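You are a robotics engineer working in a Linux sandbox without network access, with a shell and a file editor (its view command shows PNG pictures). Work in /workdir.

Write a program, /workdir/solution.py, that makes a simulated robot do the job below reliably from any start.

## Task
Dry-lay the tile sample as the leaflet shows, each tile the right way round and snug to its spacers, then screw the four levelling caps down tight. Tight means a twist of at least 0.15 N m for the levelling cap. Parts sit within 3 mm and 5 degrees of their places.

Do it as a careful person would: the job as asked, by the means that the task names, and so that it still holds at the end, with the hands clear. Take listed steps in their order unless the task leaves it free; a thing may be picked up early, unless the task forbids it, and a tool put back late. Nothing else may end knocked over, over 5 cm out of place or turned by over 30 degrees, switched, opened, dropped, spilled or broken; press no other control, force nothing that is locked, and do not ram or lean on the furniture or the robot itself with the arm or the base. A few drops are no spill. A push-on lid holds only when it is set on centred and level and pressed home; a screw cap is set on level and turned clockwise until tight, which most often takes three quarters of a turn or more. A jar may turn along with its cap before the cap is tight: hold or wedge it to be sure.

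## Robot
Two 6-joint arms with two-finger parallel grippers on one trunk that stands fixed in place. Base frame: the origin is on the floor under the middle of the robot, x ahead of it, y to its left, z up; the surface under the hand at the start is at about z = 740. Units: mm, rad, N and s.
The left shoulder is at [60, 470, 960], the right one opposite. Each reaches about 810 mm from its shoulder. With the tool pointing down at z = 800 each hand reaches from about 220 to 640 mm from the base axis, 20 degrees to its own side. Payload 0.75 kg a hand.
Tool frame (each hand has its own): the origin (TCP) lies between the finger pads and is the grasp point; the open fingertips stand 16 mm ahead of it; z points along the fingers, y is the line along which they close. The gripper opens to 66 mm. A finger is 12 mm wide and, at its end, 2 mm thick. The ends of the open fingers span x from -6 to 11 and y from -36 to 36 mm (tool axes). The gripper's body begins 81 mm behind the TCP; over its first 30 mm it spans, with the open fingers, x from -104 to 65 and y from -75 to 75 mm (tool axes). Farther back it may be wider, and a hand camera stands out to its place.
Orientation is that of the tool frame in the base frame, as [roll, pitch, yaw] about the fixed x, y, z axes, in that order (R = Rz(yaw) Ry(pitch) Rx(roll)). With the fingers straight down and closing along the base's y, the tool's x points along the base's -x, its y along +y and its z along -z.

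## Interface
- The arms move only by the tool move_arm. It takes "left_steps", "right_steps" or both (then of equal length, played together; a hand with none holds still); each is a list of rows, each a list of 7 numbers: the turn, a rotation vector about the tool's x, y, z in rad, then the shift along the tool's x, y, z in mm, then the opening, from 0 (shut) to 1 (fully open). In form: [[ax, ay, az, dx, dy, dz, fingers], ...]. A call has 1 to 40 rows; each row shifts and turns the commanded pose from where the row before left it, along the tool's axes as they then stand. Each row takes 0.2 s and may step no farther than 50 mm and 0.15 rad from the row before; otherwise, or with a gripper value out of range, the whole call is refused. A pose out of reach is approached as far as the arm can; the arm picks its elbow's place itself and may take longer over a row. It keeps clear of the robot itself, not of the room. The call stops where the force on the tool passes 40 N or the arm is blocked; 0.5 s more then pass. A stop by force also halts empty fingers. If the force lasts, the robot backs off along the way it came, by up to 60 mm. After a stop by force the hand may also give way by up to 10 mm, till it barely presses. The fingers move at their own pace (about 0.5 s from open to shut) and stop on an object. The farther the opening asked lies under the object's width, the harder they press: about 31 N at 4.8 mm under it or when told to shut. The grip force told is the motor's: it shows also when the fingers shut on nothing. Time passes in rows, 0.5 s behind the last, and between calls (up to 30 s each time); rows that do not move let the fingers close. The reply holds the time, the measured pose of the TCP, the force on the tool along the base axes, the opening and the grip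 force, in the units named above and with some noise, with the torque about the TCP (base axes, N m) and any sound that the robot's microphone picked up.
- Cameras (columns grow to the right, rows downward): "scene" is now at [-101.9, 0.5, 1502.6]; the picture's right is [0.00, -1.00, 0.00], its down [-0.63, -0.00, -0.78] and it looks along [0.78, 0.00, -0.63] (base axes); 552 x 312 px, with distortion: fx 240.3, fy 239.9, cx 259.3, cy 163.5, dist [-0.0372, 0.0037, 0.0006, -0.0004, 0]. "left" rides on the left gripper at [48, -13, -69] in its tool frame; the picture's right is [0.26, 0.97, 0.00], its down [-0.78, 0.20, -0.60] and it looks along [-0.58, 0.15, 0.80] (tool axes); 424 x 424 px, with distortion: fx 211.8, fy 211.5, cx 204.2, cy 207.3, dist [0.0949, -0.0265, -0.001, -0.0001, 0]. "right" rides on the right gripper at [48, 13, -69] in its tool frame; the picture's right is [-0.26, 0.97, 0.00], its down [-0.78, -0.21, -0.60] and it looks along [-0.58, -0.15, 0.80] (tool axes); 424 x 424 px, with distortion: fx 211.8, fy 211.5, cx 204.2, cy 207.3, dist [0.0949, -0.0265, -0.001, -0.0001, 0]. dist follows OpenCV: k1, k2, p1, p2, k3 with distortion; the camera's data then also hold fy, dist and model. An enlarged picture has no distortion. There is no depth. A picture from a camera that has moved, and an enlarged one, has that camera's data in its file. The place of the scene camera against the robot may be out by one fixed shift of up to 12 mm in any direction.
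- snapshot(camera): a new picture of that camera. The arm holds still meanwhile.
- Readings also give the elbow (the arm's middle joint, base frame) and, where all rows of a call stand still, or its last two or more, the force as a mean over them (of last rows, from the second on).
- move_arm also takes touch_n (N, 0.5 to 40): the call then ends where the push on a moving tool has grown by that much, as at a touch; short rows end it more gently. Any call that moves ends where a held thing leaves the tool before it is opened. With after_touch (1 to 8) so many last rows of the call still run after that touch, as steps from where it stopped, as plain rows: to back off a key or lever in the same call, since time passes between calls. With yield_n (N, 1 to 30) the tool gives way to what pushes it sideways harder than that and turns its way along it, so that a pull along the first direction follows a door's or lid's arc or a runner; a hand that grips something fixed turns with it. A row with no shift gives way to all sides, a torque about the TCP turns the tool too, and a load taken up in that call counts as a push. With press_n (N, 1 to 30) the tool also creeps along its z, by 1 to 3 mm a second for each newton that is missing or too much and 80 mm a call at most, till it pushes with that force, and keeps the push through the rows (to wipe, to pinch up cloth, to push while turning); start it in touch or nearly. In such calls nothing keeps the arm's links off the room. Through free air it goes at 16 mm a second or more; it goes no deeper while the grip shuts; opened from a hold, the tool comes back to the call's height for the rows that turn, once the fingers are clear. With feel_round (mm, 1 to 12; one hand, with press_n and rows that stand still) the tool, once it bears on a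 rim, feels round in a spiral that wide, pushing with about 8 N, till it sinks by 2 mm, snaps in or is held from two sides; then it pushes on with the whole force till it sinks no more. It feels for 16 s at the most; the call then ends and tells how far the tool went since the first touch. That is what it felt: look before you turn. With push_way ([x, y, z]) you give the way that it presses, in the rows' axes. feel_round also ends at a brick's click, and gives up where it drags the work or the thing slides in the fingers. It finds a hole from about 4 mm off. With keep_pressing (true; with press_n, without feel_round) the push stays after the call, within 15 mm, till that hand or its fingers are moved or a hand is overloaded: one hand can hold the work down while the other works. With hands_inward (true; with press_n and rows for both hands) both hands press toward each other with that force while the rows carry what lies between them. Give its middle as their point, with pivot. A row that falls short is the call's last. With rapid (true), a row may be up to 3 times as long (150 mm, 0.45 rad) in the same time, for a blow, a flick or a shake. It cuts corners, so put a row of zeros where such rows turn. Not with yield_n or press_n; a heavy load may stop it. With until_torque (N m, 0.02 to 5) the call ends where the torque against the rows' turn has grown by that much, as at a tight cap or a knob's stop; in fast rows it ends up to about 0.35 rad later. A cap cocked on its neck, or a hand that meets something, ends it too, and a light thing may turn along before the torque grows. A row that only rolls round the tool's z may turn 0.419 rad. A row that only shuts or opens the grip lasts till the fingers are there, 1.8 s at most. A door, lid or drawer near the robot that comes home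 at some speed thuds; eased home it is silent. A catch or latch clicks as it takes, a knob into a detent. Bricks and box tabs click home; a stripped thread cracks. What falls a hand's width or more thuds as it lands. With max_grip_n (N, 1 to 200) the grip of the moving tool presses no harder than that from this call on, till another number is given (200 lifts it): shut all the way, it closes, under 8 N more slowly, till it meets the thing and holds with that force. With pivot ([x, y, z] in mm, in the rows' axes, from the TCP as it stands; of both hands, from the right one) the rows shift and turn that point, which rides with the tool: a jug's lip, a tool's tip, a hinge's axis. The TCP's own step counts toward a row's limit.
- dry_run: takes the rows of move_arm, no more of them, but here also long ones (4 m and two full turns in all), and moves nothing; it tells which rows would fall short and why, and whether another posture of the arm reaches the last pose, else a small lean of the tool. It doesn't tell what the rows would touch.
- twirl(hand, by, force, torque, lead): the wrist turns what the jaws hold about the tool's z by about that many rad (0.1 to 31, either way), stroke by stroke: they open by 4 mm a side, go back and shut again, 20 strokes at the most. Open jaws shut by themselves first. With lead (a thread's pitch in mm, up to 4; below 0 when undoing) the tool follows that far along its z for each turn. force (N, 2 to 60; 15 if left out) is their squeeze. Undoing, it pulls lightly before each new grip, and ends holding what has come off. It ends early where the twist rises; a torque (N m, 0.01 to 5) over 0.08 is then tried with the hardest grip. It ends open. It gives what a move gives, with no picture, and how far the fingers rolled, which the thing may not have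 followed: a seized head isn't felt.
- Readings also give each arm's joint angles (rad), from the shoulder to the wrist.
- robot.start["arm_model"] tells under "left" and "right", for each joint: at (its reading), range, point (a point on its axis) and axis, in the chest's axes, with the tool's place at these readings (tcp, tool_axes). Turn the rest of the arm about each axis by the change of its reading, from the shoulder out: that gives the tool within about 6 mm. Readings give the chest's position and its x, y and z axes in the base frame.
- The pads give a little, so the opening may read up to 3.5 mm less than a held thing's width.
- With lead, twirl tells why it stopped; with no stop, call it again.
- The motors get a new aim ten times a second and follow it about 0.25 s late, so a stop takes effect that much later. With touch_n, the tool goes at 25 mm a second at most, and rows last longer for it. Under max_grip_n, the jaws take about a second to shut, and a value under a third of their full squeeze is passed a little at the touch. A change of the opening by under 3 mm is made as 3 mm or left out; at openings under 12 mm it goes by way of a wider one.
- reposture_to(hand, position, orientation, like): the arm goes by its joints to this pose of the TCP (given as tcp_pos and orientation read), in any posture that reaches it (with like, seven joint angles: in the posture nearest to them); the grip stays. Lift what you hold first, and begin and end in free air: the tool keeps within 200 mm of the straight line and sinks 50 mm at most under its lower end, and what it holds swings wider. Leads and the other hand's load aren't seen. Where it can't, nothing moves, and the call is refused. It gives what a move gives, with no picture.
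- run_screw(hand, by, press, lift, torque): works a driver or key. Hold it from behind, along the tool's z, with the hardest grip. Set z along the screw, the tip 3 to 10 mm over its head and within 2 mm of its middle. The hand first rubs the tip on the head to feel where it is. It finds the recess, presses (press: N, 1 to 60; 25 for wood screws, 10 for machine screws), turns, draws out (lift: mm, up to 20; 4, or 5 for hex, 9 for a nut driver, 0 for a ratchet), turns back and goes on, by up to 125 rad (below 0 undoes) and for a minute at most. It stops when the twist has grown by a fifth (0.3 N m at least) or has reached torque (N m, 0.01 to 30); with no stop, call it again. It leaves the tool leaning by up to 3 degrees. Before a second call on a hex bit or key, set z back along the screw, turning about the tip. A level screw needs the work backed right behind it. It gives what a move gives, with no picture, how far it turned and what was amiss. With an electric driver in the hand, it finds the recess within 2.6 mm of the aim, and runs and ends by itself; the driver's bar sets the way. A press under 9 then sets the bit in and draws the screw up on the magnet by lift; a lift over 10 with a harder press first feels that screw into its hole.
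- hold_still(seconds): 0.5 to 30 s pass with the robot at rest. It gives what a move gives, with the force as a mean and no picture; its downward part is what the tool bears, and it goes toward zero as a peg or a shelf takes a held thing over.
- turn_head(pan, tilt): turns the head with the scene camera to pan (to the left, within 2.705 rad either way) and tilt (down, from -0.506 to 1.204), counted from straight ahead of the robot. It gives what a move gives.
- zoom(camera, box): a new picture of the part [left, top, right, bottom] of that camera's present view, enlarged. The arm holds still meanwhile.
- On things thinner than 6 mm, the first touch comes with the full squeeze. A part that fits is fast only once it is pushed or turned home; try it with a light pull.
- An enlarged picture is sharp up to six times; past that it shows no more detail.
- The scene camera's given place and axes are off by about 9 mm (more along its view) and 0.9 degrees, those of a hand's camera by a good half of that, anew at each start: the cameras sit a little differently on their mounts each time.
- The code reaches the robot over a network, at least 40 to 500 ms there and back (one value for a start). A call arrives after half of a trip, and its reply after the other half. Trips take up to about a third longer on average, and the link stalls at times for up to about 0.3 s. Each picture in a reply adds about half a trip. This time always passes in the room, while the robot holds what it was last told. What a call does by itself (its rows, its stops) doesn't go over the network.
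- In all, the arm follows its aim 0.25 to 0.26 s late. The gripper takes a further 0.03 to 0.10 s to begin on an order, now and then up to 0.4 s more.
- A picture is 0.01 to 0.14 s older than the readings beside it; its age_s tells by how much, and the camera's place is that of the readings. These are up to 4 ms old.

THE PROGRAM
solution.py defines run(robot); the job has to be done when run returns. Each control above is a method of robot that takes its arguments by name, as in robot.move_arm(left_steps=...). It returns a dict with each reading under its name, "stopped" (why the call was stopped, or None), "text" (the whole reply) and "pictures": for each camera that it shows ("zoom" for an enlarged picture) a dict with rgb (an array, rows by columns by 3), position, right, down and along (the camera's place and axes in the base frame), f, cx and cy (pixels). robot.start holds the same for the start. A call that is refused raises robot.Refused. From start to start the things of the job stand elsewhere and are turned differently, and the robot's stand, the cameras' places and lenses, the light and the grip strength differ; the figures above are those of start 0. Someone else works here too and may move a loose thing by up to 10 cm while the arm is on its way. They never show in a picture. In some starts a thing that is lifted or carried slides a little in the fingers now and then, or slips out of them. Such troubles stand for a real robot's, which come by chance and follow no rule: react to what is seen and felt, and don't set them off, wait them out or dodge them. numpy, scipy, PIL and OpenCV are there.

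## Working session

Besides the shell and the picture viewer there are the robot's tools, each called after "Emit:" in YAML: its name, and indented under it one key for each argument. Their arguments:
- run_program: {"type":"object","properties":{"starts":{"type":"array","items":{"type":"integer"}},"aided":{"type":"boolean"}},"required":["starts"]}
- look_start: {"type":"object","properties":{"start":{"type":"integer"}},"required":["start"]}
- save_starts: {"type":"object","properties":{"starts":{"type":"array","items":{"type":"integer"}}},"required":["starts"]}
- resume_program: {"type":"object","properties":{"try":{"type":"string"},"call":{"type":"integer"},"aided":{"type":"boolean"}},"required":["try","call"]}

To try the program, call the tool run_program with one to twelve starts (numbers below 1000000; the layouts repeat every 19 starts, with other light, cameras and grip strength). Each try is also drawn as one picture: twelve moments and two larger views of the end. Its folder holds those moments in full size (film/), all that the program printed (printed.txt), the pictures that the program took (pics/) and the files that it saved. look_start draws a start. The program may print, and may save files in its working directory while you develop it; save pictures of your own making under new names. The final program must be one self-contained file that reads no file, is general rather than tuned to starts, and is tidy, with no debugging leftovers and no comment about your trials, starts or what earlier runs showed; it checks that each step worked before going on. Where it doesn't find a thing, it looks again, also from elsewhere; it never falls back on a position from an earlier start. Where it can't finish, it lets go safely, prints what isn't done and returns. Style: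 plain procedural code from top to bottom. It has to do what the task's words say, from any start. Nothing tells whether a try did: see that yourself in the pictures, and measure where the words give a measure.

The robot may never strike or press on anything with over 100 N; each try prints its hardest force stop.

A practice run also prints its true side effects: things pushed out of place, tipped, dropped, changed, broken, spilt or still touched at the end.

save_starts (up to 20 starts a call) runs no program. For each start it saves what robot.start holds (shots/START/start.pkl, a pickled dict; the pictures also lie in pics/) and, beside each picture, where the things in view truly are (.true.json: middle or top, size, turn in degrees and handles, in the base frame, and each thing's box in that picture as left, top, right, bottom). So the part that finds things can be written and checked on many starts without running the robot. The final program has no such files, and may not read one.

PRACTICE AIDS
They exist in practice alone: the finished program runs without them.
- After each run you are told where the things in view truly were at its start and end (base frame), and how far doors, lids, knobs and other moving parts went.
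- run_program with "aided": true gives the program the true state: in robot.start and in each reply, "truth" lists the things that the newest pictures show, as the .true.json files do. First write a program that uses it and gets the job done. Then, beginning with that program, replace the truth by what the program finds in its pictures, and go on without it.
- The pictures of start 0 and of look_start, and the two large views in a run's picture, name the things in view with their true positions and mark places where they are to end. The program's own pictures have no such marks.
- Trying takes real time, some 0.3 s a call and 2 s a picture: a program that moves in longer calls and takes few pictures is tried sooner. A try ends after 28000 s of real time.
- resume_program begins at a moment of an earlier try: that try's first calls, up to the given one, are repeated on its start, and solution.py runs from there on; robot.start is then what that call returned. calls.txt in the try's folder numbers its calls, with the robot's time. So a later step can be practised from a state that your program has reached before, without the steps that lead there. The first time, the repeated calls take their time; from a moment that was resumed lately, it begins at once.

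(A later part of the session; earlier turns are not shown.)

```bash
cd /workdir && cat build.sh && wc -l src/*.py && cat src/a_geom.py src/b_vision.py
```

```text
#!/bin/bash
# build.sh [main.py] : dev build
cd /workdir; cat src/[a-z]_*.py dev/devhead.py $1 > solution.py; python3 -c "import ast;ast.parse(open('solution.py').read())"
  157 src/a_geom.py
  285 src/b_vision.py
  326 src/c_arm.py
  288 src/d_look.py
  235 src/e_plan.py
   87 src/f_carry.py
  190 src/g_slide.py
  103 src/h_cap.py
   97 src/z_main.py
 1768 total
"""Dry-lays the tile sample and screws its four levelling caps down.

Lengths are in mm, angles in rad, poses are 4x4 matrices in the base frame.
"""
import collections
import contextlib
import functools
import itertools

import cv2
import numpy as np
from numpy.linalg import inv, norm
from scipy.ndimage import gaussian_filter1d
from scipy.optimize import least_squares
from scipy.spatial.transform import Rotation

DEG = np.pi / 180
QUARTER = np.pi / 2
UP = np.array([0.0, 0.0, 1.0])

# The kit.
TABLE_Z = 740.0
BOARD_HALF, BOARD_Z = 130.0, 752.0
TILE_HALF, TILE_THICK, PITCH = 29.0, 16.0, 61.0
FACE_Z = BOARD_Z + TILE_THICK
SPACER_ARM, POST_RADIUS, POST_TOP, THREAD_START, THREAD_PITCH = 12.5, 4.1, 23.0, 9.0, 3.0
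CAP_HEIGHT, CAP_RADIUS, FLANGE_RADIUS, FLANGE_HEIGHT, BORE_RADIUS = 28.0, 15.05, 18.0, 5.9, 4.42

# The robot.
SIDE = {"left": -1, "right": 1}
UPPER_ARM, FOREARM, HAND, ELBOW_SET = 305.85, 300.0, 199.8, 0.196
WRIST_REACH = 599.0
FULL_OPEN = 66.0
TIP = np.array([4.4, 0.0, 15.0])
TIP_HALF_WIDTH = 5.0


# ---------------------------------------------------------------- geometry

def rot_x(a):
    c, s = np.cos(a), np.sin(a)
    return np.array([[1, 0, 0], [0, c, -s], [0, s, c]])


def rot_y(a):
    c, s = np.cos(a), np.sin(a)
    return np.array([[c, 0, s], [0, 1, 0], [-s, 0, c]])


def rot_z(a):
    c, s = np.cos(a), np.sin(a)
    return np.array([[c, -s, 0], [s, c, 0], [0, 0, 1]])


def rotvec(R):
    return Rotation.from_matrix(R[:3, :3]).as_rotvec()


def pose(R=np.eye(3), p=(0, 0, 0)):
    M = np.eye(4)
    M[:3, :3], M[:3, 3] = R, p
    return M


def shift(x, y, z):
    return pose(p=(x, y, z))


def flat(x, y, z, yaw=0.0):
    return pose(rot_z(yaw), (x, y, z))


def nudge(v):
    """The pose of a shift v[:3] and a rotation vector v[3:6]."""
    return pose(cv2.Rodrigues(np.array(v[3:6], float))[0], v[:3])


def difference(A, B):
    """The nudge that takes A to B, in A's axes."""
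    D = inv(A) @ B
    return np.r_[D[:3, 3], rotvec(D)]


def apply(M, P):
    return np.asarray(P, float) @ M[:3, :3].T + M[:3, 3]


def wrap(a):
    return (a + np.pi) % (2 * np.pi) - np.pi


def yaw_of(M):
    return np.arctan2(M[1, 0], M[0, 0])


def tilt_of(M):
    return np.arccos(np.clip(M[2, 2], -1, 1))


def leaning(heading, lean):
    """Tool axes with the fingers down, closing level, their tips leaning towards the heading."""
    return rot_z(heading) @ rot_y(-lean) @ np.diag([-1.0, 1.0, -1.0])


def heading_of(M):
    return np.arctan2(-M[0, 1], M[1, 1])


def tool_at(point, R, in_tool=TIP):
    """The tool pose with axes R that puts a point of the tool at a point of the room."""
    return pose(R, np.asarray(point, float) - R @ in_tool)


# ---------------------------------------------------------------- arm kinematics

def shoulder(hand):
    return np.array([60.0, -470.0 * SIDE[hand], 960.0])


def bearing(hand, point):
    d = np.asarray(point)[:2] - shoulder(hand)[:2]
    return np.arctan2(d[1], d[0])


def forward(hand, q):
    s = SIDE[hand]
    upper = rot_z(s * q[0]) @ rot_y(q[1] + ELBOW_SET - QUARTER)
    fore = rot_z(s * q[0]) @ rot_y(q[1] + q[2] - QUARTER)
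    tool = fore @ rot_x(s * q[3]) @ rot_y(q[4]) @ rot_x(s * q[5])
    p = shoulder(hand) + UPPER_ARM * upper[:, 0] + FOREARM * fore[:, 0] + HAND * tool[:, 0]
    return pose(tool @ rot_y(QUARTER), p)


def wrist_of(M):
    return M[:3, 3] - HAND * M[:3, 2]


def joints_for(hand, M):
    s = SIDE[hand]
    w = wrist_of(M) - shoulder(hand)
    d = norm(w)
    bend = np.arccos(np.clip((d * d - UPPER_ARM ** 2 - FOREARM ** 2) / (2 * UPPER_ARM * FOREARM), -1, 1))
    rise = np.arcsin(w[2] / d) + np.arctan2(FOREARM * np.sin(bend), UPPER_ARM + FOREARM * np.cos(bend))
    waist, lift, elbow = np.arctan2(w[1], w[0]), QUARTER - ELBOW_SET - rise, bend + ELBOW_SET
    W = (rot_z(waist) @ rot_y(lift + elbow - QUARTER)).T @ M[:3, :3] @ rot_y(-QUARTER)
    return np.array([s * waist, lift, elbow, s * np.arctan2(W[1, 0], -W[2, 0]),
                     np.arccos(np.clip(W[0, 0], -1, 1)), s * np.arctan2(W[0, 1], W[0, 2])])


def jacobian(hand, q, in_tool=TIP):
    """How a point of the tool shifts and the tool turns with each joint, in base axes."""
    M = forward(hand, q)
    columns = []
    for step in np.eye(6) * 1e-5:
        N = forward(hand, q + step)
        columns.append(np.r_[apply(N, in_tool) - apply(M, in_tool), rotvec(N[:3, :3] @ M[:3, :3].T)])
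    return np.array(columns).T / 1e-5

# ---------------------------------------------------------------- what the parts look like

COLOURS = {"teal": (62, 104, 98), "cream": (212, 188, 156), "yellow": (215, 155, 52), "red": (166, 79, 54),
           "board": (150, 158, 130), "screw": (48, 46, 42), "wood": (140, 108, 78), "side": (70, 76, 58),
           "tile side": (66, 60, 48), "cap": (195, 48, 42), "cap side": (115, 24, 20), "bore": (50, 12, 10)}
RINGS = ((74.0, "teal", "cream"), (78.25, "cream", "teal"), (83.25, "teal", "cream"))
STARS = ((70.25, 18.08, "cream", "teal"), (60.2, 14.15, "yellow", "cream"))
FANS = ((13.2, "teal", "cream"), (20.28, "cream", "red"), (34.27, "red", "cream"))
DOT_RADIUS, SCREW_AT, SCREW_RADIUS = 13.17, 118.3, 3.8
HOME = {"centre": (0, 0), "edge": (PITCH, 0), "corner": (PITCH, PITCH)}


def log_colour(rgb):
    return np.log(np.asarray(rgb, np.float32) + 8)


def marks(points, tangents, left, right):
    """Rows of point, tangent, log colour step from left to right, and whether only hue or only size of the step counts.

    No colour on the right stands for anything less red; the two sides of a cap's fold may be lit either way.
    """
    step = log_colour(COLOURS[right]) - log_colour(COLOURS[left]) if right else np.array([-0.6, 0.3, 0.3])
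    n = len(points)
    return np.c_[points, tangents, np.tile(np.r_[step, right is None, right == "cap side"], (n, 1))]


def line_marks(a, b, left, right, n):
    a, b = np.array(a, float), np.array(b, float)
    return marks(a + (np.arange(n)[:, None] + 0.5) / n * (b - a), np.tile((b - a) / norm(b - a), (n, 1)), left, right)


def arc_marks(centre, radius, start, end, inside, outside, n):
    a = (start + (end - start) * (np.arange(n) + 0.5) / n) * DEG
    return marks(np.array(centre) + radius * np.c_[np.cos(a), np.sin(a), 0 * a],
                 np.c_[-np.sin(a), np.cos(a), 0 * a], inside, outside)


def moved_marks(M, E):
    return np.c_[apply(M, E[:, :3]), E[:, 3:6] @ M[:3, :3].T, E[:, 6:]]


def star_marks(origin, start, end, n):
    rows = []
    for tip, notch, inside, outside in STARS:
        a, b = (np.array([x - origin, notch * (tip - x) / (tip - notch), 0])
                for x in (max(start, notch + 1.5), min(end, tip - 5)))
        rows += [line_marks(b, a, inside, outside, n), line_marks(a * (1, -1, 1), b * (1, -1, 1), inside, outside, n)]
    return rows


def board_marks():
    rim, low = BOARD_HALF, -TILE_THICK
    quarter = np.vstack(star_marks(0, 0, 27.5, 6) + [
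        arc_marks((0, 0, 0), DOT_RADIUS, 0, 90, "red", "yellow", 8),
        arc_marks((SCREW_AT, SCREW_AT, low + 0.35), SCREW_RADIUS, 0, 360, "screw", "board", 10),
        line_marks((rim, 4 - rim, low), (rim, rim - 4, low), "board", "wood", 22),
        line_marks((rim, 4 - rim, low), (rim, rim - 4, low), "board", "side", 14)])
    return np.vstack([moved_marks(flat(0, 0, 0, k * QUARTER), quarter) for k in range(4)])


# A tile's frame is at the middle of its face; x points out of the pattern, for a corner tile y as well.
MARKS = {
    "centre": board_marks(),
    "edge": np.vstack(star_marks(PITCH, 33.5, 99, 12)
                      + [arc_marks((-PITCH, 0, 0), r, -18.5, 18.5, a, b, 20) for r, a, b in RINGS]),
    "corner": np.vstack([arc_marks((-PITCH, -PITCH, 0), r, 27, 63, a, b, 18) for r, a, b in RINGS]
                        + [arc_marks((TILE_HALF, TILE_HALF, 0), r, 188, 262, a, b, int(0.7 * r)) for r, a, b in FANS]),
}


def cap_marks(seen_from):
    """Edges of a cap, whose frame is at the middle of its top, as seen from a point given in that frame."""
    low, ledge = -CAP_HEIGHT, FLANGE_HEIGHT - CAP_HEIGHT
    side = np.arccos(min(1.0, CAP_RADIUS / max(norm(seen_from[:2]), 1e-6)))
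    near = min(side / DEG, 75.0)
    rows = [arc_marks((0, 0, 0), CAP_RADIUS, -near, near, "cap", "cap side", 20),
            arc_marks((0, 0, 0), CAP_RADIUS, 105, 255, "cap", None, 20),
            arc_marks((0, 0, 0), BORE_RADIUS, 0, 360, "bore", "cap", 16),
            arc_marks((0, 0, low), FLANGE_RADIUS, -near, near, "cap", None, 24),
            arc_marks((0, 0, ledge), FLANGE_RADIUS, -near, near, "cap", "cap side", 20)]
    x, y = CAP_RADIUS * np.cos(side), CAP_RADIUS * np.sin(side)
    rows += [line_marks((x, y, -12), (x, y, -1), "cap", None, 6), line_marks((x, -y, -1), (x, -y, -12), "cap", None, 6)]
    return moved_marks(flat(0, 0, 0, np.arctan2(seen_from[1], seen_from[0])), np.vstack(rows))


def pattern(x, y):
    """The colours of the finished sample at points counted from its middle."""
    rgb = np.empty(x.shape + (3,), np.float32)
    rgb[:] = COLOURS["cream"]
    far, near = np.maximum(abs(x), abs(y)), np.minimum(abs(x), abs(y))
    for r, inside, _ in RINGS[::-1]:
        rgb[np.hypot(x, y) < r] = COLOURS[inside]
    for r, inside, _ in FANS[::-1]:
        rgb[np.hypot(far - PITCH - TILE_HALF, near - PITCH - TILE_HALF) < r] = COLOURS[inside]
    for tip, notch, inside, _ in STARS:
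        rgb[near < notch * (tip - far) / (tip - notch)] = COLOURS[inside]
    rgb[np.hypot(x, y) < DOT_RADIUS] = COLOURS["red"]
    return rgb


def rim_marks(kind, seen_from):
    """The edges between a tile's face and those of its sides that are seen from a point given in its frame."""
    rim = TILE_HALF + 0.25
    side = line_marks((rim, 2 - rim, -0.35), (rim, rim - 2, -0.35), "cream", "tile side", 14)
    E = np.vstack([side[:0]] + [moved_marks(flat(0, 0, 0, k * QUARTER), side) for k in range(4)
                                if rot_z(k * QUARTER)[:, 0] @ seen_from > rim + 0.4 * seen_from[2]])
    face = pattern(*(0.96 * E[:, :2] + HOME[kind]).T)
    E[:, 6:9] = log_colour(COLOURS["tile side"]) - log_colour(face)
    E[(face == COLOURS["teal"]).all(1), 6:10] = 0.56, -0.24, -0.32, True
    return E


# ---------------------------------------------------------------- measuring in pictures

def given_camera(pic):
    u, _, v = np.linalg.svd(np.c_[pic["right"], pic["down"], pic["along"]])
    return pose(u @ v, pic["position"])


def project(pic, P):
    """Pixels of points given in the camera's frame."""
    z = np.maximum(P[..., 2], 1e-3)
    x, y = P[..., 0] / z, P[..., 1] / z
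    if pic.get("dist") is not None:
        k1, k2, p1, p2, k3 = pic["dist"]
        r2 = np.minimum(x * x + y * y, 3.0)
        g = 1 + r2 * (k1 + r2 * (k2 + r2 * k3))
        x, y = x * g + 2 * p1 * x * y + p2 * (r2 + 2 * x * x), y * g + p1 * (r2 + 2 * y * y) + 2 * p2 * x * y
    return np.stack([pic["cx"] + pic["f"] * x, pic["cy"] + pic.get("fy", pic["f"]) * y], -1)


def sample(pic, uv, border=cv2.BORDER_REPLICATE):
    uv = np.clip(uv, -1e4, 1e4).astype(np.float32)
    return cv2.remap(pic["rgb"].astype(np.float32), uv[..., 0], uv[..., 1], cv2.INTER_LINEAR, borderMode=border)


def in_sight(pic, P, uv):
    """Which points, given in the camera's frame and as pixels, are in the picture and not behind a finger."""
    rows, columns = pic["rgb"].shape[:2]
    inside = (uv > 3).all(1) & (uv < (columns - 4, rows - 4)).all(1) & (P[:, 2] > 0.55 * norm(P, axis=1))
    if "hidden" in pic:
        u, v = np.round(uv[inside]).astype(int).T
        inside[inside] = pic["hidden"][v, u] == 0
    return inside


def find_edges(pic, M, E, reach):
    """Seeks each mark of a model at pose M (camera frame) across its edge; gives hit, pixel and normal."""
    P = apply(M, E[:, :3])
    uv = project(pic, P)
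    t = project(pic, P + 0.1 * E[:, 3:6] @ M[:3, :3].T) - uv
    t /= norm(t, axis=1, keepdims=True) + 1e-12
    n = np.c_[-t[:, 1], t[:, 0]]
    s = np.arange(-2 * (int(reach) + 4), 2 * (int(reach) + 4) + 1) / 2
    across = uv[:, None] + s[None, :, None] * n[:, None]
    profile = sum(sample(pic, across + k * t[:, None]) for k in (-1, 0, 1)) / 3
    logs = log_colour(profile)
    step = np.zeros_like(logs)
    step[:, 3:-3] = logs[:, 6:] - logs[:, :-6]
    hue_only = E[:, 9] > 0
    step[hue_only] -= step[hue_only].mean(2, keepdims=True)
    size = norm(E[:, 6:9], axis=1)[:, None]
    along = (step * E[:, None, 6:9]).sum(2) / size
    along = np.where(E[:, 10:11] > 0, abs(along), along)
    slope = norm(gaussian_filter1d(profile, 1.5, axis=1, order=1), axis=2)
    ok = np.zeros(slope.shape, bool)
    ok[:, 1:-1] = (slope[:, 1:-1] > slope[:, :-2]) & (slope[:, 1:-1] >= slope[:, 2:])
    ok &= (along > np.where(hue_only, 0.7, 0.82)[:, None] * norm(step, axis=2)) & (abs(s) <= reach)
    ok &= (along > 0.25 * size) & (along < 2.2 * size)
    i = np.arange(len(E))
    j = np.where(ok, np.minimum(along / size, 0.7) - 0.3 * abs(s) / reach, -9).argmax(1).clip(1, len(s) - 2)
    before, peak, after = slope[i, j - 1], slope[i, j], slope[i, j + 1]
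    found = uv + (s[j] + 0.25 * (before - after) / np.minimum(before - 2 * peak + after, -1e-6))[:, None] * n
    return ok[i, j] & in_sight(pic, P, found), found, n


def fit_marks(pic, camera, M, E, spread, reaches=(6, 3, 2)):
    """Moves pose M, within its spread, till its marks lie on the picture's edges.

    Gives the pose, which marks were matched, and the pose's covariance.
    """
    spread = np.maximum(np.array(spread, float), 1e-6)
    seen = inv(camera) @ M
    x = np.zeros(6)

    def misses(x, points, found, n):
        return ((project(pic, apply(seen @ nudge(x * spread), points)) - found) * n).sum(1)

    for reach in reaches:
        hit, found, n = find_edges(pic, seen @ nudge(x * spread), E, reach)
        data = E[hit, :3], found[hit], n[hit]
        for scale in (reach / 2, reach / 3, reach / 5, reach / 5):
            e = misses(x, *data)
            J = np.array([misses(x + d, *data) - e for d in np.eye(6) * 1e-3]).T / 1e-3
            w = 1 / (1 + (e / scale) ** 2) / 0.7 ** 2
            H = J.T @ (J * w[:, None]) + np.eye(6)
            x = x - np.linalg.solve(H, J.T @ (w * e) + x)
    hit[hit] = abs(misses(x, *data)) < 0.8
    return M @ nudge(x * spread), hit, inv(H) * np.outer(spread, spread)


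def plan_view(pic, camera, middle, half, scale):
    """The picture as seen from above on the level of 'middle'; rows run along y, columns along x."""
    xs, ys = (middle[k] + scale * np.arange(-int(half[k] / scale), int(half[k] / scale) + 1) for k in (0, 1))
    X, Y = np.meshgrid(xs, ys)
    P = apply(inv(camera), np.dstack([X, Y, np.full(X.shape, middle[2])]))
    return xs, ys, sample(pic, project(pic, P), cv2.BORDER_CONSTANT)


def colour_features(rgb):
    logs = log_colour(rgb)
    return np.dstack([logs[..., 0] - logs[..., 1], logs[..., 1] - logs[..., 2], 0.6 * logs[..., 1]])


def peaks(score, count, gap):
    score = score.copy()
    for _ in range(count):
        i, j = np.unravel_index(score.argmax(), score.shape)
        yield i, j, score[i, j]
        score[max(0, i - gap):i + gap + 1, max(0, j - gap):j + gap + 1] = -9


def tile_candidates(pic, camera, kind, middle, half, yaws, count, scale=1.5):
    """Likely poses of a tile, by matching its pattern in a plan view."""
    xs, ys, rgb = plan_view(pic, camera, middle, np.add(half, TILE_HALF), scale)
    features = colour_features(rgb)
    lit = rgb.max(2) > 38
    if not lit.any():
        return []
    features[~lit] = features[lit].mean(0)
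    features = cv2.GaussianBlur(features, (0, 0), 1.2 / scale)
    k = int(24 / scale)
    X, Y = np.meshgrid(*[scale * np.arange(-k, k + 1)] * 2)
    scores = []
    for yaw in yaws:
        c, s = np.cos(yaw), np.sin(yaw)
        x, y = (np.clip(v, -TILE_HALF, TILE_HALF) for v in (c * X + s * Y, c * Y - s * X))
        template = cv2.GaussianBlur(colour_features(pattern(x + HOME[kind][0], y + HOME[kind][1])), (0, 0), 1.5 / scale)
        scores.append(cv2.matchTemplate(features, template, cv2.TM_CCOEFF_NORMED))
    scores = np.array(scores)
    return [flat(xs[j + k], ys[i + k], middle[2], yaws[scores[:, i, j].argmax()])
            for i, j, value in peaks(scores.max(0), count, k) if value > 0.3]


def cap_candidates(pic, camera, middle, half, count):
    """Likely poses of upright caps, by matching their outline with what is deep red in a plan view."""
    xs, ys, rgb = plan_view(pic, camera, middle, np.add(half, 70), 1.0)
    red = (colour_features(rgb)[..., 0] > 0.95).astype(np.float32)
    poses = []
    _, labels, stats, centres = cv2.connectedComponentsWithStats(red.astype(np.uint8))
    for label in 1 + np.argsort(-stats[1:, 4])[:count]:
        if stats[label, 4] < 250:
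            break
        ray = np.r_[centres[label] + (xs[0], ys[0]), middle[2]] - camera[:3, 3]
        foot = np.clip(ray[:2] * CAP_HEIGHT / (ray[2] - CAP_HEIGHT), -42, 42)
        X, Y = np.meshgrid(*[np.arange(-60.0, 61)] * 2)
        outline = np.hypot(X - foot[0], Y - foot[1]) < FLANGE_RADIUS - 1
        for t in np.linspace(0, 1, 8):
            outline |= np.hypot(X - t * foot[0], Y - t * foot[1]) < CAP_RADIUS
        score = cv2.filter2D((labels == label).astype(np.float32), -1, outline / np.float32(outline.sum()),
                             borderType=cv2.BORDER_CONSTANT)
        n = max(1, int(round(stats[label, 4] / outline.sum())))
        poses += [flat(xs[j], ys[i], middle[2]) for i, j, _ in peaks(score, n, 28)]
    return poses


def marks_of(kind, M, camera):
    eye = apply(inv(M), camera[:3, 3])
    if kind == "cap":
        return cap_marks(eye)
    return np.vstack([MARKS[kind], rim_marks(kind, eye)]) if kind != "centre" and eye[2] < 80 else MARKS[kind]


def fit_part(pic, camera, kind, M, spread, reach_mm=6.0):
    """Fits a tile, a cap or the board; gives the pose, the share of its visible marks matched and the covariance."""
    pixels_per_mm = pic["f"] / max(apply(inv(camera), M[:3, 3])[2], 30.0)
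    reach = float(np.clip(reach_mm * pixels_per_mm, 3, 24))
    reaches = [r for r in (reach, reach / 2, reach / 4) if r > 2.5] + [2.5, 2]
    E = marks_of(kind, M, camera)
    M, hit, covariance = fit_marks(pic, camera, M, E, spread, reaches)
    P = apply(inv(camera) @ M, E[:, :3])
    if "dump" in globals(): dump(pic, camera, M, kind, E, hit)  #DEV
    return M, hit.sum() / max(in_sight(pic, P, project(pic, P)).sum(), 0.5 * len(E)), covariance
```

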